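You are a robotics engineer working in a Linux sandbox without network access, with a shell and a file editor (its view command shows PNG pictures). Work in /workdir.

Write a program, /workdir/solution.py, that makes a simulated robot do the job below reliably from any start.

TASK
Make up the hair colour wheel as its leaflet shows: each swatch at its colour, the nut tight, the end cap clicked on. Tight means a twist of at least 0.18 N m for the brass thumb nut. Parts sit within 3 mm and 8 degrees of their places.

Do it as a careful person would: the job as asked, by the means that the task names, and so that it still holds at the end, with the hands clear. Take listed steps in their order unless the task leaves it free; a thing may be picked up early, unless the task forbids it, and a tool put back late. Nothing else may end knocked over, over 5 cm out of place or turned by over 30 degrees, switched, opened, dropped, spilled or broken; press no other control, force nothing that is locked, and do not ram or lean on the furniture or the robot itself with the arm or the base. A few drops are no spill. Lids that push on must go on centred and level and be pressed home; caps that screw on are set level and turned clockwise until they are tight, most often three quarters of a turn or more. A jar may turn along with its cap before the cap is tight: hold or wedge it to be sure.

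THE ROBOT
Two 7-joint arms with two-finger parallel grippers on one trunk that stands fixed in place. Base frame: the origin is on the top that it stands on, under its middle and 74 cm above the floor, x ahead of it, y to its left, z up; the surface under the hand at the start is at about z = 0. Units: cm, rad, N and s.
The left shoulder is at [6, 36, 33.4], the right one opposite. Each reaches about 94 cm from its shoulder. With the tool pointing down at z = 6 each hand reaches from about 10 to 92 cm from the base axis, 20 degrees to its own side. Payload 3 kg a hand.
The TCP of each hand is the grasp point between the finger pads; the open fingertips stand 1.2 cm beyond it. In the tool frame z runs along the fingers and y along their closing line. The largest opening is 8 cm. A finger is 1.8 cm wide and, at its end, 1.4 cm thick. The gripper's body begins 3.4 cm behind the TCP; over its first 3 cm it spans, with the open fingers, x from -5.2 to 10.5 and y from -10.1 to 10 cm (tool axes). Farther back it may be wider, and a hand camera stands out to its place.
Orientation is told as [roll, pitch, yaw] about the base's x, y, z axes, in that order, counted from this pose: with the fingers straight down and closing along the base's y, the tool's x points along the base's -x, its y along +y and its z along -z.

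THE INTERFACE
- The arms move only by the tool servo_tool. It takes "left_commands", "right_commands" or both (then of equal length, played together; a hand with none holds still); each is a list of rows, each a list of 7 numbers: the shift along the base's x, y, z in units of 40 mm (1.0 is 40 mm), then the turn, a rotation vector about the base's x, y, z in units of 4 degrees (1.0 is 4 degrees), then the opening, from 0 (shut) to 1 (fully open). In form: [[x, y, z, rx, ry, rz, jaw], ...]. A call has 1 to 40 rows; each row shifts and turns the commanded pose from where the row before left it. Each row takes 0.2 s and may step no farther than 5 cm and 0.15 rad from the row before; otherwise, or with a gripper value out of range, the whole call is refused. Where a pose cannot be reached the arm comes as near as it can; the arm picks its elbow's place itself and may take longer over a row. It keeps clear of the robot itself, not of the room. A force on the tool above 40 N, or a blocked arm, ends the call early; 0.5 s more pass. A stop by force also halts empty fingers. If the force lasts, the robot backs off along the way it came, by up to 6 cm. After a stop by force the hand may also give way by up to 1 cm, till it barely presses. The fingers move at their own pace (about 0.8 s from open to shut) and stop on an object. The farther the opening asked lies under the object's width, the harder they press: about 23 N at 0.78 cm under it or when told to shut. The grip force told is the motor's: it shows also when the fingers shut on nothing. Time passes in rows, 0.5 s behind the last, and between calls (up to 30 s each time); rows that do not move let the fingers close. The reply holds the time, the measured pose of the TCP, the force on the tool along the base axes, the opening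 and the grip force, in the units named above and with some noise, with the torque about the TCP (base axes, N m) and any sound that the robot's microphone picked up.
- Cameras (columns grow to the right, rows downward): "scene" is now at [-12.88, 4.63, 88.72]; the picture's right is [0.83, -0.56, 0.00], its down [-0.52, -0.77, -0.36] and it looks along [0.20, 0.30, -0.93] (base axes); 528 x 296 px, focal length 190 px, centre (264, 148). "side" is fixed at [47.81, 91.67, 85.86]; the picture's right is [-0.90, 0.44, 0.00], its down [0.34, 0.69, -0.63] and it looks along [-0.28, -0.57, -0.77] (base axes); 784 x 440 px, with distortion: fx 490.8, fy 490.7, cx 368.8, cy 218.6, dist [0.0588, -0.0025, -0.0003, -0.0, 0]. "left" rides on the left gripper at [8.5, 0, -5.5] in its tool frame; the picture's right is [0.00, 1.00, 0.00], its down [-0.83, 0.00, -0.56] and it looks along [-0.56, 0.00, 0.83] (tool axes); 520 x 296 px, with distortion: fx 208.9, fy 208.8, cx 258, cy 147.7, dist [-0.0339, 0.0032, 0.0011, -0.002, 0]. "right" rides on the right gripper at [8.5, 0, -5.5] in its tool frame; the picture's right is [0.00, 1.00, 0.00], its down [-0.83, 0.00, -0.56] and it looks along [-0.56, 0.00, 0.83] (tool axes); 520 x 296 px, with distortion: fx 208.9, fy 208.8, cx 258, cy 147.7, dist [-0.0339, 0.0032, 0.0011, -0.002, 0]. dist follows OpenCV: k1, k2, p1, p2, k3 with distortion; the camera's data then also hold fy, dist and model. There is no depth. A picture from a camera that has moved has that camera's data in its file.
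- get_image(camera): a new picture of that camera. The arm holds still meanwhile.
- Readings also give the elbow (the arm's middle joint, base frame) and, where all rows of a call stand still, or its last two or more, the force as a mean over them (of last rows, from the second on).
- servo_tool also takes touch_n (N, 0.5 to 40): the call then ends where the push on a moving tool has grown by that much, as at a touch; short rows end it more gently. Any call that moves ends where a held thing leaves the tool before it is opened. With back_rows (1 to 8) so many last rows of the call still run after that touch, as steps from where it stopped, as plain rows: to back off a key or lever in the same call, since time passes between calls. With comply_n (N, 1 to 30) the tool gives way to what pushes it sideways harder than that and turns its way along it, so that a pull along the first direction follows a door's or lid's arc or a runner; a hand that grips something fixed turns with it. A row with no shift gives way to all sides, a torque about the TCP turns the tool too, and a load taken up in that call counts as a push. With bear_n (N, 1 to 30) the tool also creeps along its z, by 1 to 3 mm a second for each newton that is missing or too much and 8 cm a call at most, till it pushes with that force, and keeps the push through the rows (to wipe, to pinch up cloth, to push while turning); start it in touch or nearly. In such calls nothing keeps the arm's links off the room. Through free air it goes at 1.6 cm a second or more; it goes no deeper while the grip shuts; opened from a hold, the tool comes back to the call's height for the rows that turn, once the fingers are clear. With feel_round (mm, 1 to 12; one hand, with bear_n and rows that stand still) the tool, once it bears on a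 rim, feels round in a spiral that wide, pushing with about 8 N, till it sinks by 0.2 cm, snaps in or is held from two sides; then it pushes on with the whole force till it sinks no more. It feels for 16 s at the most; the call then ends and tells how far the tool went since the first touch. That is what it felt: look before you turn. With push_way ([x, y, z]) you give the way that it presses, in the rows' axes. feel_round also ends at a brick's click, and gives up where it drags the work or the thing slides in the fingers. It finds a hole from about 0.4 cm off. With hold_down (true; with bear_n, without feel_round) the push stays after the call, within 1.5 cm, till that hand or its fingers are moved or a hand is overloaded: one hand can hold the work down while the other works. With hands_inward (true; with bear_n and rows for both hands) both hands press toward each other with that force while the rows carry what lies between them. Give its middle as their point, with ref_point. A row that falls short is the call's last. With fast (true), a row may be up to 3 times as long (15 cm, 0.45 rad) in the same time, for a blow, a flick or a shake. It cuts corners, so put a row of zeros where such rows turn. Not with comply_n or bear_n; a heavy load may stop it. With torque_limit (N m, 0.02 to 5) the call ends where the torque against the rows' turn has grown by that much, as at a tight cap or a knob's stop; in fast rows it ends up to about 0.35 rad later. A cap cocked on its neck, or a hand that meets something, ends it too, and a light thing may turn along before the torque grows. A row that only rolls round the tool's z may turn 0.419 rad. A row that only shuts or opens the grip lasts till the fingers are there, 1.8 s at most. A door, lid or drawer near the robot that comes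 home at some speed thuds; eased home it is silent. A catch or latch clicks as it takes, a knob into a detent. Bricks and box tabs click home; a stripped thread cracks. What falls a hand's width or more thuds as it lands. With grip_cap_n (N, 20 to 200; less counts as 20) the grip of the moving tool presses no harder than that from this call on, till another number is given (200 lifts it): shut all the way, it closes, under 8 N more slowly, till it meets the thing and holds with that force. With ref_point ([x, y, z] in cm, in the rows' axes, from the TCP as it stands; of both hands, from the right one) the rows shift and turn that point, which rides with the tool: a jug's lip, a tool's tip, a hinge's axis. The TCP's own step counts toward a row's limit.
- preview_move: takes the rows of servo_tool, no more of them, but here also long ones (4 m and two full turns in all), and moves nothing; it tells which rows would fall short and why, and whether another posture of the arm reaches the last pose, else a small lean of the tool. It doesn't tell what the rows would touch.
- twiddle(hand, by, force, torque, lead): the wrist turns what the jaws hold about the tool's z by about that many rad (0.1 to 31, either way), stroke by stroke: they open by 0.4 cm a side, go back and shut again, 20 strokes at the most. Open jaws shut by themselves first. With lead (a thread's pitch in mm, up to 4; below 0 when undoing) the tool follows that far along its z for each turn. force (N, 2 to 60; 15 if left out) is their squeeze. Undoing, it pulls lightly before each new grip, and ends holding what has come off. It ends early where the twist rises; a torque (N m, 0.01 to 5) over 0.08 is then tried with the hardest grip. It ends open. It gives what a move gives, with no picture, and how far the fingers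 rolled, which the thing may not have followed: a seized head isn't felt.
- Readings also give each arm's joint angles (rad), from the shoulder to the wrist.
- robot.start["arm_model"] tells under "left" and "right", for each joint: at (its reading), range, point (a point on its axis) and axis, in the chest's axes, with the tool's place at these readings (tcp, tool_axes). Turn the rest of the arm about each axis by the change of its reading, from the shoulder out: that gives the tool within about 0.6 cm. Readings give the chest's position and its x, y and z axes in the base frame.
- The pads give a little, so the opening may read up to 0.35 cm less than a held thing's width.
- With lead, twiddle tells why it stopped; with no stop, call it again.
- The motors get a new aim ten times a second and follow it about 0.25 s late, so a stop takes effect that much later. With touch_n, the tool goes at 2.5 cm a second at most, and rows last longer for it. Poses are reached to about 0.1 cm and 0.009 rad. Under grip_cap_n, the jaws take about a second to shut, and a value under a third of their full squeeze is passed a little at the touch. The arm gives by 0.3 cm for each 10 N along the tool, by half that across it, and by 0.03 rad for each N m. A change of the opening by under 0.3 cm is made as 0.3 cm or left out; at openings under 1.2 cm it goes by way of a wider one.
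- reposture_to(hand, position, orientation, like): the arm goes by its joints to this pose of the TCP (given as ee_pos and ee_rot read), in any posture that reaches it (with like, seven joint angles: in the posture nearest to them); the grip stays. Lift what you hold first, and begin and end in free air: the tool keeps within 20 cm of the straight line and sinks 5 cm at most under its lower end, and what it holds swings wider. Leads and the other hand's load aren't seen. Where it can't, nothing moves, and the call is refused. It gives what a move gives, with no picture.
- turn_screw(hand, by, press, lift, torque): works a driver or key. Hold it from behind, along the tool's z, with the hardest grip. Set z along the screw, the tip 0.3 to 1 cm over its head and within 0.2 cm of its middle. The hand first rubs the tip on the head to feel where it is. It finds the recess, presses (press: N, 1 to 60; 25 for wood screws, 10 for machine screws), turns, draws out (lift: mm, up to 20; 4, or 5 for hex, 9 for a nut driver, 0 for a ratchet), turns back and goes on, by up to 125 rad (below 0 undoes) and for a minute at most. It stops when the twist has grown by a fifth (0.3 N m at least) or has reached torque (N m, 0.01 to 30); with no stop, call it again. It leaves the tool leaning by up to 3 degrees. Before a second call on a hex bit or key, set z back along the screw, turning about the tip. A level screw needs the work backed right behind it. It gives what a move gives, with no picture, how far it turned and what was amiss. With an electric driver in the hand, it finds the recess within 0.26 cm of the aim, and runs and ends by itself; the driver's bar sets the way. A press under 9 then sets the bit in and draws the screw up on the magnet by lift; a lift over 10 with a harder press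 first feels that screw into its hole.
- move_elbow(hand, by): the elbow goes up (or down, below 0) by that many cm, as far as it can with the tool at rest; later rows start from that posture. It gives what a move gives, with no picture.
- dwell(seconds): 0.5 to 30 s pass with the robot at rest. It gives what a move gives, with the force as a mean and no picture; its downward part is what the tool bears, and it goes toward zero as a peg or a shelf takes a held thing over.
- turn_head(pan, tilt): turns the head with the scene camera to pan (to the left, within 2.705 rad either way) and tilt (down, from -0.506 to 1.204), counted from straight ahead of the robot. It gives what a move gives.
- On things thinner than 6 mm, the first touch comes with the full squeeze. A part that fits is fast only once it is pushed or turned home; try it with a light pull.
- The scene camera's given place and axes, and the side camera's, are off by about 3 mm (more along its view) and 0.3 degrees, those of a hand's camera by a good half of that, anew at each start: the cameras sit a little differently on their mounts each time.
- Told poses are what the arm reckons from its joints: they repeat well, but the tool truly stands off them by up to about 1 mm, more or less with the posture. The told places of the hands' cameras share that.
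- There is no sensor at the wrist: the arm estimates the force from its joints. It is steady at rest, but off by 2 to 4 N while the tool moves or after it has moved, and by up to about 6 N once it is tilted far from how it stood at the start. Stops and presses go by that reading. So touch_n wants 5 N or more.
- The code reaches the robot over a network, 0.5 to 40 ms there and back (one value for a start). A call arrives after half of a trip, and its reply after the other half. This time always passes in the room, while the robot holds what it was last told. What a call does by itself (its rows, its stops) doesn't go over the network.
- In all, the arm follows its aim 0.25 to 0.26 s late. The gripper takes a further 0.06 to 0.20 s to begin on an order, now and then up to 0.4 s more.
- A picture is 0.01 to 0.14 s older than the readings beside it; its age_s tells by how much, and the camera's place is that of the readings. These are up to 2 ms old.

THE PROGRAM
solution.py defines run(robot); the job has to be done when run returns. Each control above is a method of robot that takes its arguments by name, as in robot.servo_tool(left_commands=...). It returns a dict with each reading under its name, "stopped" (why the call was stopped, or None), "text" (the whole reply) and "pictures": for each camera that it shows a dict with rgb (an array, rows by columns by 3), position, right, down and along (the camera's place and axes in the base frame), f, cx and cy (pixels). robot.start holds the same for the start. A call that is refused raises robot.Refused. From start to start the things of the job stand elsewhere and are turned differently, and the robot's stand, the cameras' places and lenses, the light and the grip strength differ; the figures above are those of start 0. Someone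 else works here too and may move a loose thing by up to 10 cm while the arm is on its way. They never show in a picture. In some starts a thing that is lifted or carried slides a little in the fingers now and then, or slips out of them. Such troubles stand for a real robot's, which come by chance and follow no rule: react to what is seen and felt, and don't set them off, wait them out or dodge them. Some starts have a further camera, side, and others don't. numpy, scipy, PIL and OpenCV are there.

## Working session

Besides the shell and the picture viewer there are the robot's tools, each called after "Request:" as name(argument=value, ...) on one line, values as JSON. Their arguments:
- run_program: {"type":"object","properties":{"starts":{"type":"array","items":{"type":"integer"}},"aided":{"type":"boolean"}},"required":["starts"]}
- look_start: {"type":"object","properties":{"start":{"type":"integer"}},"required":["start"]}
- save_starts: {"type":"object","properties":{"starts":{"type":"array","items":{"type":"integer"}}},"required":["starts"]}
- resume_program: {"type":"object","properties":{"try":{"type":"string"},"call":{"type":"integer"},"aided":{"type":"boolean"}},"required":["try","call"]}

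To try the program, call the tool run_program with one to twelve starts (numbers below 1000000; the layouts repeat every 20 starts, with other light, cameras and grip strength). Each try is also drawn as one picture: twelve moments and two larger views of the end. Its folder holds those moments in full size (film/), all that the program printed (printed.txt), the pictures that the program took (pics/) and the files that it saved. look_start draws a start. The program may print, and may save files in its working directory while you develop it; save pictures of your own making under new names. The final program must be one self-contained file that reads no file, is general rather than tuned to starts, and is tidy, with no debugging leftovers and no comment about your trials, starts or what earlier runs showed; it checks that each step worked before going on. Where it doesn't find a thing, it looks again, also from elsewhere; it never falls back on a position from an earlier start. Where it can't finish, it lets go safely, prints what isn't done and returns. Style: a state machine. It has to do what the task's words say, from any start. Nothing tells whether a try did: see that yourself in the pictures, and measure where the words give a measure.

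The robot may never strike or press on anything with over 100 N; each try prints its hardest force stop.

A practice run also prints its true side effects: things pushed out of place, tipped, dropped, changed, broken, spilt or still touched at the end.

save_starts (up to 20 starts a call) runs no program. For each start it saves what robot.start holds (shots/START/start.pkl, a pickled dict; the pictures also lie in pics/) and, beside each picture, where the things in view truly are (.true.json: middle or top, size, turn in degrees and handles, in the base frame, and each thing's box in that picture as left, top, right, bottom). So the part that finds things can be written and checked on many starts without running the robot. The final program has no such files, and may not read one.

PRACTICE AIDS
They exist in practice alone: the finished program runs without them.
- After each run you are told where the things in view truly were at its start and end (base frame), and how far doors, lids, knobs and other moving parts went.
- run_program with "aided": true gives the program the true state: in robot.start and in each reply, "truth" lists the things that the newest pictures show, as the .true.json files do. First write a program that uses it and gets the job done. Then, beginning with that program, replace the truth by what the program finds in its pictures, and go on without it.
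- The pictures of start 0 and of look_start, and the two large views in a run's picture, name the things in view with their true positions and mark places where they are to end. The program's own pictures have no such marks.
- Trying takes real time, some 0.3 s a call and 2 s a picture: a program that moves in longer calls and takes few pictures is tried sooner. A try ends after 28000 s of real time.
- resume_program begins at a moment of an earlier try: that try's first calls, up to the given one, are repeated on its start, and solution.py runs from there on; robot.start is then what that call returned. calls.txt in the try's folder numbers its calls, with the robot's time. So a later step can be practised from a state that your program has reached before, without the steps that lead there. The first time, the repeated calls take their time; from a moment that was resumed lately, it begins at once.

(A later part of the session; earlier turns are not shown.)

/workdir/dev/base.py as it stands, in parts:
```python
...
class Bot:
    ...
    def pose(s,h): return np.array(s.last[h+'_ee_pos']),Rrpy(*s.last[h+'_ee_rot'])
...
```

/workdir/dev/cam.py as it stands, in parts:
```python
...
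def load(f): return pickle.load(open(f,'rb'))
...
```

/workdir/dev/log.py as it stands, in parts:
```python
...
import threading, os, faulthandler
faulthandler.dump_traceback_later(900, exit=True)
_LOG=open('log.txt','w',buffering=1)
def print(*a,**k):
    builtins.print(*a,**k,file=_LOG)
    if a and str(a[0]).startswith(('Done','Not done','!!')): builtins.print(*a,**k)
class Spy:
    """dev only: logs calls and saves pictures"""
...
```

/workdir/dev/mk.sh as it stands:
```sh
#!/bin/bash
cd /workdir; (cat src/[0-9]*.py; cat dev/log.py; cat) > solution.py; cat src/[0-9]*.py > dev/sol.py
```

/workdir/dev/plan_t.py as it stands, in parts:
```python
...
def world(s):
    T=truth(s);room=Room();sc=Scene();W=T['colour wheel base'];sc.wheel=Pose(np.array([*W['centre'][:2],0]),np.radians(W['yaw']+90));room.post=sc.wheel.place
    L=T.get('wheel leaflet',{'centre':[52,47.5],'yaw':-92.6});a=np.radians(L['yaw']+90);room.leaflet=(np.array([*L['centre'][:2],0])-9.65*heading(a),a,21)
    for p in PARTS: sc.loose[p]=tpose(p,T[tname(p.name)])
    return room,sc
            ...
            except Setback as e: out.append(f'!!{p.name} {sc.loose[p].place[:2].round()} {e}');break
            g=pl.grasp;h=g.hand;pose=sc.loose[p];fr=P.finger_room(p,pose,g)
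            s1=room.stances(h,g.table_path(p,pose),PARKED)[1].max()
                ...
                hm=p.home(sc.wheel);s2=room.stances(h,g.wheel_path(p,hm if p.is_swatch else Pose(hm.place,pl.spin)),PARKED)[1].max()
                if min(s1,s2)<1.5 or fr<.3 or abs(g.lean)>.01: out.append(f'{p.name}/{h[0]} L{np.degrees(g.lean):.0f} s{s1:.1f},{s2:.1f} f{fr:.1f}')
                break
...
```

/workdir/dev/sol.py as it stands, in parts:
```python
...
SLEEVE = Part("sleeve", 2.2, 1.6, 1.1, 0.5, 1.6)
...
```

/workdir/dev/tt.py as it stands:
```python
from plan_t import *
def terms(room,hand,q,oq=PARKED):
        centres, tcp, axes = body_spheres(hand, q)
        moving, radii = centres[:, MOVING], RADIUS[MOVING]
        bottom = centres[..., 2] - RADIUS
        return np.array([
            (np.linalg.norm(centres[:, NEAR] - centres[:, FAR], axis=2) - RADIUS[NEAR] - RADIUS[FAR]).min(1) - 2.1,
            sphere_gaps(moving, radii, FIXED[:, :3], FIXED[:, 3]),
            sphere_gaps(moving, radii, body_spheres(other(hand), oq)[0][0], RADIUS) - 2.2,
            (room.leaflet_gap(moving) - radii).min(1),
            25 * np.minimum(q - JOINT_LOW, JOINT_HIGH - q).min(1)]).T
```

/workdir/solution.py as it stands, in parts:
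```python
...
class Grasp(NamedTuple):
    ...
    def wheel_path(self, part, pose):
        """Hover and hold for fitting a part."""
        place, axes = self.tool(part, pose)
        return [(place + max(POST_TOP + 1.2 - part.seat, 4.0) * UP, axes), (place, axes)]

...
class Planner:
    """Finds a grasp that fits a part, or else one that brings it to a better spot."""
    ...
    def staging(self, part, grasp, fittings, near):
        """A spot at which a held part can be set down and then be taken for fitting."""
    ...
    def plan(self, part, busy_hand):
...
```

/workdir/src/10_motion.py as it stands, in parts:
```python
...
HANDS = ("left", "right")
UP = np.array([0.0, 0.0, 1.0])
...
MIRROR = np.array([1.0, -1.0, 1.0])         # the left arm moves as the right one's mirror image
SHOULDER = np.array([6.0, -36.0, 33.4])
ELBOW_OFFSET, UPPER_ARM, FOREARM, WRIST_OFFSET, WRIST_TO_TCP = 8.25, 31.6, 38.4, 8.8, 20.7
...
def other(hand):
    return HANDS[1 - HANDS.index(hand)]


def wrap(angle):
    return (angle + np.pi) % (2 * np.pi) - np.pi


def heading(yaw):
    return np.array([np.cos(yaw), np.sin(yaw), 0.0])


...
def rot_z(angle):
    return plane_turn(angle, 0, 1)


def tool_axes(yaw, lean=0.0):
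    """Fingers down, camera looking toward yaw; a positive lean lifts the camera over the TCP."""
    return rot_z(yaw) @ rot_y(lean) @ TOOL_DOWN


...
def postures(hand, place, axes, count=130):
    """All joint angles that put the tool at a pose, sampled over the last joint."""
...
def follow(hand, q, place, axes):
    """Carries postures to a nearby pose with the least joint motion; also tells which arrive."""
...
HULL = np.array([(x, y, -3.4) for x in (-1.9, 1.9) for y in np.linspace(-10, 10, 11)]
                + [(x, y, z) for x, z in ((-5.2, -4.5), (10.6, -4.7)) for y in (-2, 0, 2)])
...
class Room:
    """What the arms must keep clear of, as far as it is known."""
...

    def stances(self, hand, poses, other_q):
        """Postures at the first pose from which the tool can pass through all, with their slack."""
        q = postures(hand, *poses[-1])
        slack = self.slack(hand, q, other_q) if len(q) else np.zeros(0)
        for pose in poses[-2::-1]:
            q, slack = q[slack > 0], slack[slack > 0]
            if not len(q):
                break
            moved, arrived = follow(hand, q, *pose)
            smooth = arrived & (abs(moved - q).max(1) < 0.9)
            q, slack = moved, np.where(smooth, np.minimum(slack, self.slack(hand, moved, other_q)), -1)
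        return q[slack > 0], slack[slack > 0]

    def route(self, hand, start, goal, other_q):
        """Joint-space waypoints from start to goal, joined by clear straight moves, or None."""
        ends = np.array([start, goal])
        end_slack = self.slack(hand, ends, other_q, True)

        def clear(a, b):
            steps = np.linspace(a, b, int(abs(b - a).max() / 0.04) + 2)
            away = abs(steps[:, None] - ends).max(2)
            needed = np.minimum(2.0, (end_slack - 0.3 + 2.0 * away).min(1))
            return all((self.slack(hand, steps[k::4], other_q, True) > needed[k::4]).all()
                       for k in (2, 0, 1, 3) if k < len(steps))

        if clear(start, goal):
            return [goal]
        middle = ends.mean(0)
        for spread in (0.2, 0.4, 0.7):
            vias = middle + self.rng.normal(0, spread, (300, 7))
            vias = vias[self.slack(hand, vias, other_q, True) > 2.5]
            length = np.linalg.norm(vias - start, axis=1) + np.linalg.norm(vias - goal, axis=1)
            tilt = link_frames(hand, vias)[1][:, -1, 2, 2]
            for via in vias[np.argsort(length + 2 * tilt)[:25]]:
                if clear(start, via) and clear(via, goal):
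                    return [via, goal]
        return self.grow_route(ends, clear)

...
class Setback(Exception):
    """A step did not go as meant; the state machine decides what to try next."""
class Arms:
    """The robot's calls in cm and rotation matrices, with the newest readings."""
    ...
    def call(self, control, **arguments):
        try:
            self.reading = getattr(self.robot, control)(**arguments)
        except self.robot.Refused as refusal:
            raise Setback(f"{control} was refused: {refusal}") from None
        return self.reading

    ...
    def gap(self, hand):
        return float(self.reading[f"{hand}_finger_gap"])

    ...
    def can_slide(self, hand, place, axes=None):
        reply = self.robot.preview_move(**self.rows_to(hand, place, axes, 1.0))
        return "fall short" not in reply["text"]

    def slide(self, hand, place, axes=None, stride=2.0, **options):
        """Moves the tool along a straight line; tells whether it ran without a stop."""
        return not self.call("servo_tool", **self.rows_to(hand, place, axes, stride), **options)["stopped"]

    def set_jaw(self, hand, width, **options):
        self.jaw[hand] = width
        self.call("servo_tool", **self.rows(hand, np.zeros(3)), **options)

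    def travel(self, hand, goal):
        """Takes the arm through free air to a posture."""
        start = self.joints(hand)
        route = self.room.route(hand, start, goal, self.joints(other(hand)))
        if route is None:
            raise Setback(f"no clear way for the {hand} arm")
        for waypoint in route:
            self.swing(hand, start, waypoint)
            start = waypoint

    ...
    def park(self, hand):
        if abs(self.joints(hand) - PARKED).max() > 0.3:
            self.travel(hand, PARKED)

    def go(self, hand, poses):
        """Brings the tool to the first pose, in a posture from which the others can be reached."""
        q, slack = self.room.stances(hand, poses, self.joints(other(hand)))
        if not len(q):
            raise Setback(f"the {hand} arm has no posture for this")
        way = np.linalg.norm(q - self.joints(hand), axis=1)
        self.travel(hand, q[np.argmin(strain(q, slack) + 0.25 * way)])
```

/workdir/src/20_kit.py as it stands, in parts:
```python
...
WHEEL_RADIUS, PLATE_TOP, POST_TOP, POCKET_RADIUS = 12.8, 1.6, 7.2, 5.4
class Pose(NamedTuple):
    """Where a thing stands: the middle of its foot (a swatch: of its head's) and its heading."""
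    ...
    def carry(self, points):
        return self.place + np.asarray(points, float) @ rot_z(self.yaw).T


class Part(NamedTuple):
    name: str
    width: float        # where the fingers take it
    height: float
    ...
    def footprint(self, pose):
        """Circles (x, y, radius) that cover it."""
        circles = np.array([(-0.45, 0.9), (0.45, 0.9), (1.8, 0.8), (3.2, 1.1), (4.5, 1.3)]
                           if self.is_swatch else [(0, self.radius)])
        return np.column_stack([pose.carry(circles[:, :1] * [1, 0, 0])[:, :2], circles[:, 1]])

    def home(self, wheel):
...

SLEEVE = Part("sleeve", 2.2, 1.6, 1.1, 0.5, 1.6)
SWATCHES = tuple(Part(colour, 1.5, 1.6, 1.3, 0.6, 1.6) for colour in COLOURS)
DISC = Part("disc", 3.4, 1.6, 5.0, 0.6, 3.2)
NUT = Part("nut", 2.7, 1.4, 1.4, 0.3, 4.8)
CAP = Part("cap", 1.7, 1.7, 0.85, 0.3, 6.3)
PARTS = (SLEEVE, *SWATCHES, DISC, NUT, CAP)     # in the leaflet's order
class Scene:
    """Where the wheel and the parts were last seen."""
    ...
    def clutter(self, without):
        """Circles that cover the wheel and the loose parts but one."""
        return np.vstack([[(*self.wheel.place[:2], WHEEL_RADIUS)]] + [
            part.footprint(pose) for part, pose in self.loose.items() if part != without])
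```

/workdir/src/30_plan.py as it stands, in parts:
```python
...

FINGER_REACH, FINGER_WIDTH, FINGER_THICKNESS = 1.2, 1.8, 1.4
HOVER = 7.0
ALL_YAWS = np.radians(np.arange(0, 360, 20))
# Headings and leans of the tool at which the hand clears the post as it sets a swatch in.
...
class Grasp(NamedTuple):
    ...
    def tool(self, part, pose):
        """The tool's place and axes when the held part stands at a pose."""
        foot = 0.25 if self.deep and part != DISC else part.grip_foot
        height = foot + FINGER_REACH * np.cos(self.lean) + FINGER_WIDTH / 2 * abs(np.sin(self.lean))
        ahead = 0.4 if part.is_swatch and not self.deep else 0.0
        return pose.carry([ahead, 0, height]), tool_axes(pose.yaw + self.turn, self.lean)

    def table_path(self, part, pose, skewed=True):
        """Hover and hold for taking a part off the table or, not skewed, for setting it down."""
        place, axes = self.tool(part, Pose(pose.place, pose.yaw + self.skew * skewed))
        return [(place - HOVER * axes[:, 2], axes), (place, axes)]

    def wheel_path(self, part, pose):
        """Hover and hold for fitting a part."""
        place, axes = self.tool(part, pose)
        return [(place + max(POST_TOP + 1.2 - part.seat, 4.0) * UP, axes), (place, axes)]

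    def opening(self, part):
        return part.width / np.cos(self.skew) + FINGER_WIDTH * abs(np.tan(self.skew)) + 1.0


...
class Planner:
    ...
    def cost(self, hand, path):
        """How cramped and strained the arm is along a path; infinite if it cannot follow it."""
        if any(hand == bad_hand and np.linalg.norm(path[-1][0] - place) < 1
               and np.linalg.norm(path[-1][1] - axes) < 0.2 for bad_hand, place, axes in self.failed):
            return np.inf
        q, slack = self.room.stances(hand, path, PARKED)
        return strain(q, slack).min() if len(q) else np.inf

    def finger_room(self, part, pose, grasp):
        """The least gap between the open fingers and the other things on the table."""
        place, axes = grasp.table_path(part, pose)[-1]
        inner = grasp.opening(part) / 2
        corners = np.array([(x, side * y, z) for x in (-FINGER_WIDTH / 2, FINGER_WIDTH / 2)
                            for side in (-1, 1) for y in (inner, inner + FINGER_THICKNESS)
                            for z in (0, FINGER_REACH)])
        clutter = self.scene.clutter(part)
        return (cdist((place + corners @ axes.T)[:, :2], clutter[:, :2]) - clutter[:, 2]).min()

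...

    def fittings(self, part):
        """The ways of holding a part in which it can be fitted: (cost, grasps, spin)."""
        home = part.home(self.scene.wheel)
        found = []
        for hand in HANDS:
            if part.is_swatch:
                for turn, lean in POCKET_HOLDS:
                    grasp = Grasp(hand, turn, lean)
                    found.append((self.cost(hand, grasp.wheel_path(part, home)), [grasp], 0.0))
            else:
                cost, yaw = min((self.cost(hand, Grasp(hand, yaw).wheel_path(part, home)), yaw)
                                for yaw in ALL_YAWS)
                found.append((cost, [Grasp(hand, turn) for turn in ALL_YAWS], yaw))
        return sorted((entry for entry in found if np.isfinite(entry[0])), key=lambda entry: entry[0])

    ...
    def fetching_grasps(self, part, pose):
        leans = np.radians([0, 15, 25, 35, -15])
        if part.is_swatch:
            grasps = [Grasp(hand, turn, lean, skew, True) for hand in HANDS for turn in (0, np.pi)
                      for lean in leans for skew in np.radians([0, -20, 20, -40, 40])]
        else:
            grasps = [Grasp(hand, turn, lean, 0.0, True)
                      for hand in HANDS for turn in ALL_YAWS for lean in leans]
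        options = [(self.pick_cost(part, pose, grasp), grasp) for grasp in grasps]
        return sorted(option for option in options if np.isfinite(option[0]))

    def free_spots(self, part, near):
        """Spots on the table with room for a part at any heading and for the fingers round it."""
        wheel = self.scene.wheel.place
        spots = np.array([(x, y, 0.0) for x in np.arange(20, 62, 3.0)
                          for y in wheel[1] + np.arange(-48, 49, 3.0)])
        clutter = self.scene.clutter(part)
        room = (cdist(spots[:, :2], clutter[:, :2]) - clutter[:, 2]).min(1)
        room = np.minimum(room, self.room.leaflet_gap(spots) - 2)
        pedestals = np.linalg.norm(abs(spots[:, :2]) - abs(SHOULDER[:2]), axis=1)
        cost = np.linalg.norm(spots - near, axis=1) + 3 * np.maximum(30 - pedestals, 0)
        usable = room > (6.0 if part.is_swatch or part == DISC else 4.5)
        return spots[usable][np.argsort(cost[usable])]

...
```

```bash
cd /workdir; python3 - <<'E'
import re
p='src/10_motion.py';s=open(p).read()
a=s.index('    def stances(');b=s.index('    def route(')
s=s[:a]+'''    def stances(self, hand, path, other_q):
        """Postures at the first of two poses from which the tool gets to the second, with their slack."""
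        found = [(np.zeros((0, 7)), np.zeros(0))]
        for first in (1, 0):
            q = postures(hand, *path[first])
            slack = self.slack(hand, q, other_q) if len(q) else np.zeros(0)
            q, slack = q[slack > 0], slack[slack > 0]
            if not len(q):
                break
            moved, arrived = follow(hand, q, *path[1 - first])
            slack = np.minimum(slack, self.slack(hand, moved, other_q))
            usable = arrived & (abs(moved - q).max(1) < 0.9) & (slack > 0)
            found.append(((moved if first else q)[usable], slack[usable]))
            if (slack[usable] > 1.5).any():
                break
        return tuple(np.concatenate(column) for column in zip(*found))

'''+s[b:]
open(p,'w').write(s)

p='src/20_kit.py';s=open(p).read()
s=s.replace('''        """Circles (x, y, radius) that cover it."""
        circles = np.array([(-0.45, 0.9), (0.45, 0.9), (1.8, 0.8), (3.2, 1.1), (4.5, 1.3)]
                           if self.is_swatch else [(0, self.radius)])
        return np.column_stack([pose.carry(circles[:, :1] * [1, 0, 0])[:, :2], circles[:, 1]])
''','''        """Upright cylinders (x, y, top, radius) that cover it."""
        cylinders = np.array([(-0.45, 0, 1.6, 0.9), (0.45, 0, 1.6, 0.9), (1.8, 0, 1.3, 0.8),
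                              (3.2, 0, 1.1, 1.1), (4.5, 0, 0.7, 1.3)]
                             if self.is_swatch else [(0, 0, self.height, self.radius)])
        return np.column_stack([pose.carry(cylinders[:, :3]), cylinders[:, 3]])
''')
s=s.replace('''        """Circles that cover the wheel and the loose parts but one."""
        return np.vstack([[(*self.wheel.place[:2], WHEEL_RADIUS)]] + [
            part.footprint(pose) for part, pose in self.loose.items() if part != without])
''','''        """Upright cylinders that cover the wheel and the loose parts but one."""
        wheel = [(*self.wheel.place[:2], *size) for size in
                 ((PLATE_TOP, WHEEL_RADIUS), (3.2, 9.0), (POST_TOP, 1.4))]
        return np.vstack([wheel] + [part.footprint(pose) for part, pose in self.loose.items()
                                    if part != without])
''')
open(p,'w').write(s)

p='src/30_plan.py';s=open(p).read()
s=s.replace('HOVER = 7.0\n','')
s=s.replace('''        ahead = 0.4 if part.is_swatch and not self.deep else 0.0
        return pose.carry([ahead, 0, height]), tool_axes(pose.yaw + self.turn, self.lean)
''','''        ahead = 0.4 if part.is_swatch and not self.deep else 0.0
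        shy = 0.9 * np.sin(self.lean) * heading(self.turn)
        return pose.carry([ahead, 0, height] + shy), tool_axes(pose.yaw + self.turn, self.lean)
''')
s=s.replace('''        return [(place - HOVER * axes[:, 2], axes), (place, axes)]
''','''        rise = 1.5 * UP - 2.5 * axes[:, 2] if self.deep else -6.0 * axes[:, 2]
        return [(place + rise, axes), (place, axes)]
''')
s=s.replace('POST_TOP + 1.2 - part.seat, 4.0','POST_TOP + 0.8 - part.seat, 2.5')
s=s.replace('''        return part.width / np.cos(self.skew) + FINGER_WIDTH * abs(np.tan(self.skew)) + 1.0
''','''        span = FINGER_WIDTH / np.cos(self.lean)
        return min(part.width / np.cos(self.skew) + span * abs(np.tan(self.skew)) + 1.2, 8.0)
''')
a=s.index('    def finger_room(');b=s.index('    def fittings(')
s=s[:a]+'''    def hand_room(self, part, pose, grasp):
        """The least gap between the open hand and the other things on the table."""
        place, axes = grasp.table_path(part, pose)[-1]
        inner = grasp.opening(part) / 2
        fingers = [(x, side * y, z) for x in (-FINGER_WIDTH / 2, FINGER_WIDTH / 2) for side in (-1, 1)
                   for y in (inner, inner + FINGER_THICKNESS) for z in (-1.0, 0.0, FINGER_REACH)]
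        points = place + np.vstack([fingers, HULL]) @ axes.T
        clutter = self.scene.clutter(part)
        beside = cdist(points[:, :2], clutter[:, :2]) - clutter[:, 3]
        return np.maximum(beside, points[:, 2:] - clutter[:, 2]).min()

    def pick_cost(self, part, pose, grasp):
        crowding = 0 if pose.place[2] > 1 else max(0.5 - self.hand_room(part, pose, grasp), 0)
        return (self.cost(grasp.hand, grasp.table_path(part, pose)) + 8 * crowding
                + 2 * abs(grasp.lean) + 3 * grasp.skew ** 2)

'''+s[b:]
s=s.replace('[0, 15, 25, 35, -15]','[0, 15, 25, 35, 45, 51, -15, -23, -30]').replace('[0, -20, 20, -40, 40]','[0, -20, 20, -35, 35, -48, 48]')
s=s.replace('clutter[:, :2]) - clutter[:, 2]).min(1)','clutter[:, :2]) - clutter[:, 3]).min(1)')
open(p,'w').write(s)
E
sed -i 's/finger_room/hand_room/; s/if min(s1,s2)<1.5 or fr<.3 or abs(g.lean)>.01:/if min(s1,s2)<0.8 or fr<.5:/' dev/plan_t.py
echo | dev/mk.sh; cd dev; (timeout 500 python3 plan_t.py 0 1 2 3 4 5 6 7 8 9 > /tmp/p0.txt &  timeout 500 python3 plan_t.py 10 11 12 13 14 15 16 17 18 19 > /tmp/p1.txt; wait); cat /tmp/p0.txt /tmp/p1.txt
```

```text
0 10s F:sleeve/l L0 k0 s4.1 f1.1 | blue/l L-18 s3.3,0.5 f2.1
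1 10s F:black/r L-23 k0 s2.0 f2.5 | F:gold/l L-23 k20 s3.1 f2.7
2 9s !!sleeve [28. 86.] neither arm reaches its place on the wheel | F:orange/l L45 k-35 s2.0 f3.1 | orange/l L-18 s7.8,0.3 f2.0 | F:gold/r L-23 k0 s3.3 f2.5 | F:grey/l L45 k-48 s2.3 f7.7 | grey/l L-18 s5.0,0.0 f3.1 | cap/l L0 s5.9,0.7 f13.8
3 11s F:black/r L45 k20 s2.8 f2.5 | F:nut/r L45 k0 s3.8 f23.5
4 11s F:black/r L15 k-20 s2.0 f7.5 | F:orange/l L51 k-20 s0.1 f2.7
5 8s F:sleeve/l L51 k0 s0.8 f3.3
6 18s F:sleeve/l L45 k0 s1.2 f1.2 | F:red/r L0 k35 s1.6 f3.2 | F:orange/l L51 k-48 s0.2 f-0.3 | F:blue/l L45 k35 s3.8 f1.2 | F:nut/l L-23 k0 s1.8 f17.4
7 9s F:disc/l L-23 k0 s3.0 f12.6
8 10s F:cap/r L-23 k0 s3.1 f18.0
9 13s F:sleeve/r L-23 k0 s1.9 f4.0 | F:gold/r L45 k-35 s2.3 f6.6 | F:grey/l L35 k35 s1.2 f0.9
10 13s F:black/r L45 k35 s3.8 f1.9 | F:red/r L-23 k-20 s2.4 f6.7 | F:white/r L-15 k20 s3.2 f2.4
11 13s F:orange/l L51 k0 s0.8 f0.8 | F:white/l L0 k0 s4.6 f4.6 | F:grey/r L0 k0 s2.9 f3.2
12 9s F:blue/l L45 k-35 s1.8 f11.9
13 9s sleeve/l L0 s0.5,9.7 f4.0 | F:nut/r L45 k0 s2.5 f21.3
14 11s F:orange/l L45 k0 s2.8 f1.8 | F:gold/l L-15 k-20 s3.2 f1.8
15 10s F:nut/l L-30 k0 s0.8 f17.4
16 10s F:sleeve/r L-30 k0 s0.8 f2.1
17 11s F:black/r L45 k35 s1.0 f1.5 | F:nut/r L45 k0 s3.8 f25.6
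18 16s F:gold/r L45 k-20 s1.2 f1.4 | F:white/l L45 k-48 s1.8 f2.9 | F:blue/r L-15 k-35 s3.2 f1.5 | F:cap/r L-23 k0 s1.7 f9.4
19 11s F:sleeve/l L45 k0 s3.8 f3.1 | F:grey/l L51 k-48 s0.8 f0.8
```

```bash
cd /workdir; python3 - <<'E'
p='src/30_plan.py';s=open(p).read()
s=s.replace('''        return [(place + max(POST_TOP + 0.8 - part.seat, 2.5) * UP, axes), (place, axes)]
''','''        drop = max(POST_TOP + 0.3 - PALM - place[2], 0) if part == SLEEVE else 0.0
        return [(place + max(POST_TOP + 0.8 - part.seat, 2.5) * UP, axes), (place + drop * UP, axes)]
''')
s=s.replace('FINGER_REACH, FINGER_WIDTH, FINGER_THICKNESS = 1.2, 1.8, 1.4','FINGER_REACH, FINGER_WIDTH, FINGER_THICKNESS, PALM = 1.2, 1.8, 1.4, 3.4')
open(p,'w').write(s)
E
echo | dev/mk.sh; cd dev; cat > t.py <<'E'
from tt import *
room,sc=world(2)
W=sc.wheel.place
h='left'
for z in (8,9,9.7,11):
  for yaw in (160,180,200):
    R=tool_axes(np.radians(yaw))
    q=postures(h,W+z*UP,R,400);t=terms(room,h,q);ok=t.min(1)>-.3
    q=q[ok];m,a=follow(h,q,W+4.1*UP,R);t2=terms(room,h,m)
    print(z,yaw,len(q),*[f'{q[i].round(2)} {t[ok][i][[0,4]].round(1)} {t2[i][[0,4]].round(1)} {a[i]}' for i in np.argsort(-t[ok].min(1))[:2]])
E
python3 t.py
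```

```text
8 160 274 [ 0.47  0.14 -0.86  2.81 -2.7  -0.26 -1.17] [3.9 4. ] [5.3 4.4] True [-2.68 -0.14  2.28  2.81 -2.7  -0.26 -1.17] [3.9 4. ] [  5.3 -12.2] True
8 180 274 [-0.94  0.14  0.86  2.81  2.7  -0.26  0.34] [3.9 4. ] [7.1 4.4] True [ 2.2  -0.14 -2.28  2.81  2.7  -0.26  0.34] [3.9 4. ] [ 7.1 -0.3] True
8 200 274 [ 0.46  0.14 -0.86  2.81 -2.71 -0.26 -0.46] [3.9 3.9] [5.4 4.4] True [-2.68 -0.14  2.29  2.81 -2.71 -0.26 -0.46] [3.9 3.9] [  5.4 -12.1] True
9 160 264 [ 1.99 -0.12 -2.09  2.81  2.76 -0.29 -0.09] [2.4 2.4] [ 6.6 -1.1] True [-1.16  0.12  1.06  2.81  2.76 -0.29 -0.09] [2.4 2.4] [6.6 3.7] True
9 180 264 [ 0.68  0.12 -1.06  2.81 -2.76 -0.29 -0.74] [2.4 2.5] [3.9 3.7] True [-2.46 -0.12  2.09  2.81 -2.76 -0.29 -0.74] [2.4 2.5] [  3.9 -13. ] True
9 200 264 [ 1.98 -0.12 -2.08  2.81  2.76 -0.29  0.61] [2.4 2.5] [ 6.8 -1.1] True [-1.16  0.12  1.06  2.81  2.76 -0.29  0.61] [2.4 2.5] [6.8 3.6] True
9.7 160 258 [-2.27 -0.11  1.91  2.81 -2.8  -0.31 -1.04] [1.4 1.6] [  3.1 -14. ] True [ 0.87  0.11 -1.23  2.81 -2.8  -0.31 -1.04] [1.4 1.6] [3.1 3.1] True
9.7 180 258 [-1.34  0.11  1.23  2.81  2.8  -0.31  0.21] [1.4 1.5] [6.6 3.1] True [ 1.8  -0.11 -1.91  2.81  2.8  -0.31  0.21] [1.4 1.5] [ 6.6 -2.1] True
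9.7 200 260 [-1.34  0.11  1.23  2.81  2.8  -0.31  0.56] [1.4 1.5] [6.6 3.2] True [ 1.8  -0.11 -1.92  2.81  2.8  -0.31  0.56] [1.4 1.5] [ 6.6 -2. ] True
11 160 246 [-1.71  0.48  1.77  2.94  2.1  -0.55  0.7 ] [0.4 0.5] [4.  1.4] False [ 1.43 -0.48 -1.37  2.94  2.1  -0.55  0.7 ] [0.4 0.5] [4.  1.4] False
11 180 246 [-1.71  0.49  1.77  2.94  2.09 -0.56  1.06] [0.4 0.4] [4.1 0.9] False [ 1.43 -0.49 -1.38  2.94  2.09 -0.56  1.06] [0.4 0.4] [4.1 0.9] False
11 200 244 [-1.71  0.49  1.77  2.94  2.1  -0.56  1.4 ] [0.4 0.4] [3.9 1.8] False [ 1.43 -0.49 -1.37  2.94  2.1  -0.56  1.4 ] [0.4 0.4] [3.9 1.8] False
```

```bash
cd /workdir; cat dev/exp1.py | sed -n 1,200p; python3 - <<'E'
import json
print(json.load(open('shots/0/pics/000_side.true.json'))['things'][:3])
E
ls runs/021*/ | head -30; grep -h "twidd" runs/021*/log.txt | cut -c1-600 | tail -3
```

```text
def run(robot):
    robot,room,A,T=setup(robot)
    W=T['colour wheel base'];c=np.array([*W['centre'][:2],0]);room.post=c;L=T['wheel leaflet'];leaf(room,L['centre'],L['yaw'])
    A.park('right');A.park('left')
    def go_any(h,p,up):
        best=None
        for yaw in np.radians(np.arange(-180,180,20)):
            R=tool_axes(yaw);q,s=room.stances(h,[(p+up*UP,R),(p,R)],A.joints(other(h)))
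            if len(q):
                e=A.effort(h,q,s);k=np.argmin(e)
                if best is None or e[k]<best[0]: best=(e[k],q[k],R)
        A.travel(h,best[1]);return best[2]
    def pick(h,name,z,w):
        p=np.array([*T[name]['centre'][:2],z]);R=go_any(h,p,7);A.set_jaw(h,w);p[:2]=[t for t in robot.get_image(camera=h)['truth'] if t['name']==name][0]['centre'][:2];A.slide(h,p,R,touch_n=8);A.set_jaw(h,0);robot.get_image(camera=h);A.slide(h,p+9*UP,R)
    h='left'
    pick(h,'spacer sleeve',1.9,4.5);R=go_any(h,c+4*UP,8);A.slide(h,c+8*UP,R);A.slide(h,c+4.1*UP,R,touch_n=6);A.set_jaw(h,3.5);A.slide(h,c+13*UP,R);truth(A,robot,h,'sleeve');A.park(h)
    h='right'
    pick(h,'clamp disc',1.75,5.5);R=go_any(h,c+5*UP,8);robot.get_image(camera=h);A.slide(h,c+9.5*UP,R);robot.get_image(camera=h);A.slide(h,c+4.7*UP,R,touch_n=6,stride=.5);A.set_jaw(h,4.5);A.slide(h,c+13*UP,R);truth(A,robot,h,'disc')
    pick(h,'brass thumb nut',1.4,5);R=go_any(h,c+6*UP,7);robot.get_image(camera=h);A.slide(h,c+9.2*UP,R);robot.get_image(camera=h);A.slide(h,c+6*UP,R,touch_n=6,stride=.2);truth(A,robot,h,'nut')
    for k in range(4):
        r=A.call('twiddle',hand=h,by=31.0,force=15,torque=0.25,lead=1.25);truth(A,robot,h,'nut');truth(A,robot,h,'base')
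        if 'twist' in r['text'] or 'nothing' in r['text']: break
    print(r['text'])
    A.jaw[h]=4.5;A.slide(h,A.place(h)+7*UP);A.park(h);h='left'
    pick(h,'pink end cap',1.6,4);R=go_any(h,c+7*UP,6);robot.get_image(camera=h);A.slide(h,c+9.3*UP,R);robot.get_image(camera=h);A.slide(h,c+7*UP,R,touch_n=6,stride=.2);truth(A,robot,h,'cap')
    for f in (10,18,28):
        A.call('servo_tool',left_commands=[[0,0,0,0,0,0,0]]*8,bear_n=f);truth(A,robot,h,'cap')
    A.set_jaw(h,4);A.slide(h,A.place(h)+5*UP);truth(A,robot,h,'cap')
[{'name': 'colour wheel base', 'centre': [26.5, 29.9, 3.6], 'size': [25.6, 25.6, 7.2], 'yaw': -94.0, 'tilt': 0, 'foot_top_z': [0.0, 7.2], 'box': [271, 191, 389, 289]}, {'name': 'black hair swatch', 'centre': [9.6, 11.5, 0.8], 'size': [2.5, 6.8, 1.6], 'yaw': -90.0, 'tilt': 1, 'foot_top_z': [0.0, 1.6], 'box': [350, 152, 377, 169]}, {'name': 'brown hair swatch', 'centre': [34.2, 48.6, 0.8], 'size': [2.5, 6.8, 1.6], 'yaw': -131.0, 'tilt': 1, 'foot_top_z': [0.0, 1.6], 'box': [314, 313, 351, 331]}]
calls.txt
film
film.png
log.txt
p0013.pkl
p0016.pkl
p0024.pkl
p0031.pkl
p0034.pkl
p0038.pkl
p0040.pkl
p0044.pkl
p0048.pkl
p0051.pkl
p0057.pkl
p0059.pkl
p0061.pkl
p0063.pkl
p0064.pkl
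p0066.pkl
p0067.pkl
p0069.pkl
p0070.pkl
pics
printed.txt
solution.py
  #62 t155.0 twidd r {'by': 31.0,'force': 15,'torque': 0.25,'lead': 1.25} p[26.94,-7.48,6.7] r[0.002,0.003,-1.581] F[1.4,1.0,0.2] T[-0.1,0.09,0.05] g3.96 q[1.8,0.2,-0.7,2.8,0.6,0.2,2.1] fingers rolled: 18.675 | strokes: 7
  #65 t219.6 twidd r {'by': 31.0,'force': 15,'torque': 0.25,'lead': 1.25} p[26.94,-7.65,6.42] r[0.003,-0.011,-1.583] F[1.0,1.6,-0.1] T[-0.13,0.23,0.04] g4.07 q[1.8,0.2,-0.8,2.8,0.6,0.2,2.1] fingers rolled: 15.708 | strokes: 6
  #68 t245.2 twidd r {'by': 31.0,'force': 15,'torque': 0.25,'lead': 1.25} p[26.92,-7.62,6.33] r[-0.005,-0.007,-0.817] F[1.1,1.5,-0.8] T[-0.23,0.23,0.05] g4.05 q[1.6,0.2,-0.6,2.8,0.4,0.2,1.4] fingers rolled: 2.548 | strokes: 3 | stopped: the twist at the wrist rose to the torque asked for
```

```bash
cd /workdir; cat > src/60_job.py <<'E'


# --------------------------------------------------------------------------------------
# The job, as a state machine: each state is a method that returns the next state
# --------------------------------------------------------------------------------------

# Places of a hand's camera from which the table is looked over; the later ones only if need be.
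VIEWS = [(27, 70, 40), (34, 37, 41), (28, 3, 40), (34, -31, 41), (27, -60, 40)]
MORE_VIEWS = [(x, y, 32) for x in (14, 38) for y in (14, -14, 58, -58, 80)] + [(36, 36, 32), (36, -36, 32)]
VIEW_LEAN = np.radians(28)
SAFE_HEIGHT = 36.0
TOUCH = 7.0                         # N
THREAD_PITCH, NUT_TORQUE = 1.25, 0.3    # mm, N m
SETBACKS_PER_PART = 8


class Job:
    def __init__(self, robot):
        self.room, self.scene = Room(), Scene()
        self.arms = Arms(robot, self.room)
        self.eyes = Eyes(self.arms, self.room, self.scene)
        self.planner = Planner(self.room, self.scene)
        self.hand = "left"
        self.part = self.plan = None
        self.offset = None          # of the held part from where the grasp was meant, in tool axes
        self.setbacks = 0

    def run(self):
        state = self.start
        while state is not None:
            try:
                state = state()
            except Setback as setback:
                print(f"{self.part.name if self.part else 'start'}: {setback}")
                self.setbacks += 1
                state = self.recover if self.setbacks <= SETBACKS_PER_PART else None
        self.finish()

    # ---- helpers ----

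    def take_turn(self, hand):
        self.arms.park(other(hand))
        self.hand = hand

    def look_from(self, camera_place):
        """Brings a hand's camera to look down from a place; tells whether one could get there."""
        options = []
        for hand in HANDS:
            for yaw in np.radians([90, -90, 180, 0]):
                axes = tool_axes(yaw, VIEW_LEAN)
                path = [(camera_place - axes @ CAMERA_MOUNT, axes)] * 2
                cost = self.planner.cost(hand, path) + 1.0 * (hand != self.hand) + 2 * abs(np.cos(yaw))
                options.append((cost, hand, path))
        cost, hand, path = min(options, key=lambda option: option[0])
        if np.isfinite(cost):
            self.take_turn(hand)
            self.arms.go(hand, path)
        return np.isfinite(cost)

    def check_hold(self):
        if not -0.5 < self.arms.gap(self.hand) - self.part.width < 0.25:
            raise Setback(f"it is not in the fingers, which stand {self.arms.gap(self.hand)} cm apart")

    def check_reach(self, place, axes):
        if not self.arms.can_slide(self.hand, place, axes):
            self.planner.failed.append((self.hand, place, axes))
            raise Setback("the arm cannot get there in this posture")

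    def aim(self, path):
        """A path of the tool, corrected for how the part sits in the fingers."""
        return [(place + axes @ self.offset, axes) for place, axes in path]

    def seat_path(self):
        home = self.part.home(self.scene.wheel)
        pose = home if self.part.is_swatch else Pose(home.place, self.plan.spin)
        return self.aim(self.plan.grasp.wheel_path(self.part, pose))

    def lower(self, place, axes, stride=0.2):
        """Lowers the tool to a place or till it touches; tells how far it stayed above."""
        self.arms.slide(self.hand, place, axes, stride, touch_n=TOUCH)
        return self.arms.place(self.hand)[2] - place[2]

    def let_go(self, retreat, play=0.9):
        self.arms.set_jaw(self.hand, self.arms.gap(self.hand) + play)
        self.offset = None
        self.arms.slide(self.hand, *retreat)

    # ---- states ----

    def start(self):
        for hand in HANDS:
            rise = SAFE_HEIGHT - self.arms.place(hand)[2]
            if rise > 0:
                self.arms.slide(hand, self.arms.place(hand) + rise * UP)
        return self.survey

    def survey(self):
        for view in VIEWS:
            if self.look_from(np.array(view, float)):
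                self.eyes.glance(self.hand)
        self.eyes.take_stock()
        return self.choose

    def choose(self):
        if len(self.scene.fitted) == len(PARTS):
            return None
        self.part = PARTS[len(self.scene.fitted)]
        if self.part not in self.scene.loose:
            return self.search
        self.plan = self.planner.plan(self.part, self.hand)
        return self.approach

    def search(self):
        near = self.arms.place(self.hand)
        for view in [(*near[:2], 30)] + VIEWS + MORE_VIEWS:
            if self.look_from(np.array(view, float)):
                self.eyes.glance(self.hand)
                self.eyes.take_stock()
                if self.part in self.scene.loose:
                    return self.choose
        raise Setback("it is nowhere to be seen")

    def approach(self):
        grasp, planned = self.plan.grasp, self.scene.loose[self.part]
        self.take_turn(grasp.hand)
        self.arms.set_jaw(self.hand, grasp.opening(self.part))
        self.arms.go(self.hand, grasp.table_path(self.part, planned))
        seen = self.eyes.locate(self.hand, self.part)
        if seen is None:
            raise Setback("it is not where it was")
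        if not seen.is_near(planned):
            raise Setback("it has moved")
        return self.grasp

    def grasp(self):
        hover, (place, axes) = self.plan.grasp.table_path(self.part, self.scene.loose[self.part])
        self.check_reach(place, axes)
        if self.lower(place, axes, 1.0) > 0.35:
            raise Setback("the fingers met something on their way down")
        self.arms.set_jaw(self.hand, 0.0)
        self.check_hold()
        self.offset = self.arms.axes(self.hand).T @ (self.arms.place(self.hand) - place) * [1, 0, 1]
        del self.scene.loose[self.part]
        self.eyes.note(self.hand, "held")
        self.arms.slide(self.hand, *hover)
        self.check_hold()
        return self.carry if self.plan.stage is None else self.set_down

    def set_down(self):
        hover, (place, axes) = self.aim(self.plan.grasp.table_path(self.part, self.plan.stage, skewed=False))
        self.arms.go(self.hand, [hover, (place, axes)])
        self.check_hold()
        self.check_reach(place, axes)
        self.lower(place, axes, 0.4)
        self.let_go(hover)
        self.scene.loose[self.part] = self.plan.stage
        return self.choose

    def carry(self):
        planned = self.scene.wheel
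        self.arms.go(self.hand, self.seat_path())
        self.check_hold()
        self.eyes.locate_wheel(self.hand)
        if not self.scene.wheel.is_near(planned):
            return self.carry
        self.check_reach(*self.seat_path()[-1])
        return self.insert if self.part.is_swatch else self.put_on_post

    def insert(self):
        hover, (place, axes) = self.seat_path()
        self.lower(place + 1.0 * UP, axes, 1.0)
        if self.lower(place - 0.1 * UP, axes, 0.1) > 0.35:
            print("!! high", self.part.name)
        self.let_go(hover, 0.65)
        return self.check

    def put_on_post(self):
        hover, (place, axes) = self.seat_path()
        self.lower(hover[0] - 0.4 * UP, axes)
        if self.lower(place, axes) > hover[0][2] - place[2] - 1.2:
            self.check_hold()
            self.arms.feel(self.hand, bear_n=8, feel_round=3)
            self.lower(np.append(self.arms.place(self.hand)[:2], place[2]), axes)
        if self.part == NUT:
            return self.tighten
        if self.part == CAP:
            return self.press
        self.let_go(hover)
        return self.check

    def tighten(self):
        hover = self.seat_path()[0][0]
        for _ in range(6):
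            reply = self.arms.call("twiddle", hand=self.hand, by=31.0, force=15, torque=NUT_TORQUE, lead=THREAD_PITCH)
            self.arms.jaw[self.hand] = self.arms.gap(self.hand)
            if "twist" in reply["text"] or "nothing" in reply["text"]:
                break
        self.offset = None
        self.arms.slide(self.hand, hover)
        return self.check

    def press(self):
        for force in (10, 18, 28):
            self.arms.feel(self.hand, bear_n=force)
            self.eyes.note(self.hand, "pressed")
        self.let_go(self.seat_path()[0])
        return self.check

    def check(self):
        if not self.eyes.is_seated(self.hand, self.part):
            raise Setback("it does not sit in its place")
        self.scene.fitted.append(self.part)
        self.setbacks = 0
        return self.choose

    def recover(self):
        if self.offset is not None and self.arms.gap(self.hand) > 0.5:
            stage = self.planner.staging(self.part, self.plan.grasp, self.planner.fittings(self.part), self.scene.wheel.place)
            self.plan = self.plan._replace(stage=stage)
            return self.set_down
        self.offset = None
        if self.arms.jaw[self.hand] < 1:
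            self.arms.set_jaw(self.hand, self.part.width + 1)
            self.scene.loose.pop(self.part, None)
        if self.arms.place(self.hand)[2] < 6:
            self.arms.slide(self.hand, self.arms.place(self.hand) + 1.5 * UP - 2.5 * self.arms.axes(self.hand)[:, 2])
        return self.choose

    def finish(self):
        for hand in HANDS:
            try:
                self.arms.park(hand)
            except Setback as setback:
                print(setback)
        missing = [part.name for part in PARTS if part not in self.scene.fitted]
        print(f"Not done: {', '.join(missing)}" if missing else "Done: the wheel is made up.")


def run(robot):
    Job(robot).run()
E
python3 - <<'E'
p='/workdir/src/20_kit.py';s=open(p).read()
s=s.replace('''@ rot_z(self.yaw).T

''','''@ rot_z(self.yaw).T

    def is_near(self, pose):
        return np.linalg.norm(self.place - pose.place) < 1.5 and abs(wrap(self.yaw - pose.yaw)) < 0.25

''')
s=s.replace('SLEEVE = Part("sleeve", 2.2,','SLEEVE = Part("sleeve", 2.2,').replace('Part("nut", 2.7','Part("nut", 2.75')
open(p,'w').write(s)
p='/workdir/src/10_motion.py';s=open(p).read()
s=s.replace('''    def travel(self, hand, goal):''','''    def feel(self, hand, **options):
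        """Bears down where the tool stands; tells what the robot heard and felt."""
        rows = {key: value * 8 for key, value in self.rows(hand, np.zeros(3)).items()}
        return self.call("servo_tool", **rows, **options)["text"]

    def travel(self, hand, goal):''')
s=s.replace('''SHOULDER = np''','''CAMERA_MOUNT = np.array([8.5, 0.0, -5.5])
SHOULDER = np''')
open(p,'w').write(s)
E
cat > dev/aided.py <<'E'
def tname(n): return {'sleeve':'spacer sleeve','disc':'clamp disc','nut':'brass thumb nut','cap':'pink end cap'}.get(n,n+' hair swatch')
def tpose(part,t):
    a=np.radians(t['yaw']+90);p=np.array([*t['centre'][:2],t['foot_top_z'][0]])
    return Pose(p-2.2*heading(a),a) if part.is_swatch else Pose(p)
class Eyes:
    def __init__(s,arms,room,scene):
        s.arms,s.room,s.scene=arms,room,scene;s.T={t['name']:t for t in arms.robot.start['truth']};s.new=set(s.T)
    def note(s,hand,tag):
        s.arms.robot.tag=tag;r=s.arms.robot.get_image(camera=hand);T={t['name']:t for t in r['truth']}
        for n,t in T.items():
            if n in s.T and np.linalg.norm(np.subtract(t['centre'],s.T[n]['centre']))>.25 and not (JOB.part and n==tname(JOB.part.name) and tag.split()[0]!='hover'): print('!! moved',tag,n,s.T[n]['centre'],t['centre'],t['yaw']-s.T[n]['yaw'],t['tilt'])
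        s.T.update(T);s.new|=set(T)
        if JOB.part and tname(JOB.part.name) in T: t=T[tname(JOB.part.name)];print('     TRUE',tag,t['centre'],t['yaw'],t['tilt'],t['foot_top_z'])
        return T
    def glance(s,hand): s.note(hand,'view')
    def wheel(s):
        W=s.T['colour wheel base'];s.scene.wheel=Pose(np.array([*W['centre'][:2],0]),np.radians(W['yaw']+90));s.room.post=s.scene.wheel.place
    def take_stock(s):
        s.wheel();L=s.T.get('wheel leaflet',{'centre':[52,47.5],'yaw':-92.6});a=np.radians(L['yaw']+90);s.room.leaflet=(np.array([*L['centre'][:2],0])-9.65*heading(a),a,21)
        for p in PARTS:
            if p not in s.scene.fitted and tname(p.name) in s.new:
                t=s.T[tname(p.name)]
                if t['tilt']>20: print('!! tipped',t);raise SystemExit
                s.scene.loose[p]=tpose(p,t)
        s.new=set()
    def locate(s,hand,part):
        T=s.note(hand,'hover '+part.name)
        if tname(part.name) not in T: s.scene.loose.pop(part);s.new=set();return None
        s.scene.loose[part]=tpose(part,T[tname(part.name)]);return s.scene.loose[part]
    def locate_wheel(s,hand):
        T=s.note(hand,'wheel '+JOB.part.name);s.wheel();t=T.get(tname(JOB.part.name))
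        if t:
            p=tpose(JOB.part,t).place-(JOB.part.home(s.scene.wheel).place+s.arms.place(hand)-JOB.seat_path()[1][0])
            if JOB.part!=SLEEVE and (abs(p).max()>.22 or t['tilt']>4): print('!! in-hand',JOB.part.name,(p@rot_z(JOB.part.home(s.scene.wheel).yaw)).round(2),t['tilt'])
    def is_seated(s,hand,part):
        T=s.note(hand,'check '+part.name);t=T.get(tname(part.name));s.new=set(T)
        if not t: print('!! not in view',part.name);return True
        h=part.home(s.scene.wheel);p=tpose(part,t);d=(p.place-h.place)@rot_z(h.yaw);da=np.degrees(wrap(p.yaw-h.yaw)) if part.is_swatch else 0
        print('     SEAT',part.name,d.round(2),round(da,1),t['tilt'])
        if abs(d).max()>.3 or t['tilt']>4:
            print('!! seat',part.name,d.round(2),round(da,1),t['tilt'])
            return part==CAP
        return True
def run(robot):
    global JOB
    JOB=Job(Spy(robot));t0=time.time()
    try: JOB.run()
    except SystemExit: pass
    print('!! real',round(time.time()-t0),'sim',JOB.arms.reading['t'])
E
sed -i 's/dump_traceback_later(900/dump_traceback_later(2400/' dev/log.py
python3 - <<'E'
p='/workdir/dev/log.py';s=open(p).read()
s=s.replace("if a and str(a[0]).startswith(('Done','Not done','!!')):","if a and not str(a[0]).startswith(' '):")
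open(p,'w').write(s)
E
dev/mk.sh < dev/aided.py; python3 -c "import ast;ast.parse(open('solution.py').read())"
```

```text
(no output)
```

Request:
run_program(starts=[8], aided=true)

```text
start 8: the program ran to its end; ended at 222 s after 144 calls; force stops 2, the hardest at 40 N; side effects: none; picture: runs/026_start8/film.png
truly, at the start (base frame, cm): colour wheel base middle [27.0, -7.5, 3.6], turned -89.0 degrees; black hair swatch middle [21.2, -24.8, 0.8], turned -97.0 degrees; brown hair swatch middle [39.7, 9.3, 0.8], turned 74.0 degrees; red hair swatch middle [42.5, -27.9, 0.8], turned -108.0 degrees; orange hair swatch middle [26.0, 9.1, 0.8], turned 97.0 degrees; gold hair swatch middle [23.9, -37.5, 0.8], turned -125.0 degrees; white hair swatch middle [31.1, 29.9, 0.8], turned -34.0 degrees; grey hair swatch middle [2.4, -14.0, 0.8], turned 47.0 degrees; blue hair swatch middle [17.0, 18.3, 0.8], turned -118.0 degrees; green hair swatch middle [46.6, 19.4, 0.8], turned 139.0 degrees; purple hair swatch middle [32.1, -30.6, 0.8], turned 141.0 degrees; spacer sleeve middle [31.7, 16.3, 0.8], turned -106.0 degrees; clamp disc middle [51.9, -41.4, 0.8], turned -118.0 degrees; brass thumb nut middle [31.1, -40.9, 0.7], turned -157.0 degrees; pink end cap middle [21.2, 32.4, 0.9], turned 60.0 degrees; wheel leaflet middle [59.5, -8.7, 13.3], turned -90.0 degrees
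truly, at the end (base frame, cm): colour wheel base middle [27.0, -7.5, 3.6], turned -89.0 degrees; black hair swatch middle [34.8, -7.4, 2.4], turned -89.0 degrees; brown hair swatch middle [33.2, -11.9, 2.7], turned -125.0 degrees; red hair swatch middle [42.5, -27.9, 0.8], turned -108.0 degrees; orange hair swatch middle [26.0, 9.1, 0.8], turned 97.0 degrees; gold hair swatch middle [23.9, -37.5, 0.8], turned -125.0 degrees; white hair swatch middle [31.1, 29.9, 0.8], turned -34.0 degrees; grey hair swatch middle [2.4, -14.0, 0.8], turned 47.0 degrees; blue hair swatch middle [17.0, 18.3, 0.8], turned -118.0 degrees; green hair swatch middle [46.6, 19.4, 0.8], turned 139.0 degrees; purple hair swatch middle [32.1, -30.6, 0.8], turned 141.0 degrees; spacer sleeve middle [27.1, -7.5, 2.4], turned -103.0 degrees; clamp disc middle [51.9, -41.4, 0.8], turned -118.0 degrees; brass thumb nut middle [31.1, -40.9, 0.7], turned -157.0 degrees; pink end cap middle [21.2, 32.4, 0.9], turned 60.0 degrees
!! high brown
!! seat brown [ 0.   -0.05  0.  ] 0.0 6
brown: it does not sit in its place
!! moved hover brown wheel leaflet [59.5, -8.7, 13.3] [62.4, 0.5, 13.3] 7.0 0
brown: the fingers met something on their way down
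brown: the fingers met something on their way down
brown: the fingers met something on their way down
brown: the fingers met something on their way down
brown: the fingers met something on their way down
brown: the fingers met something on their way down
brown: the fingers met something on their way down
brown: the fingers met something on their way down
Not done: brown, red, orange, gold, white, grey, blue, green, purple, disc, nut, cap
!! real 91 sim 222.1
```

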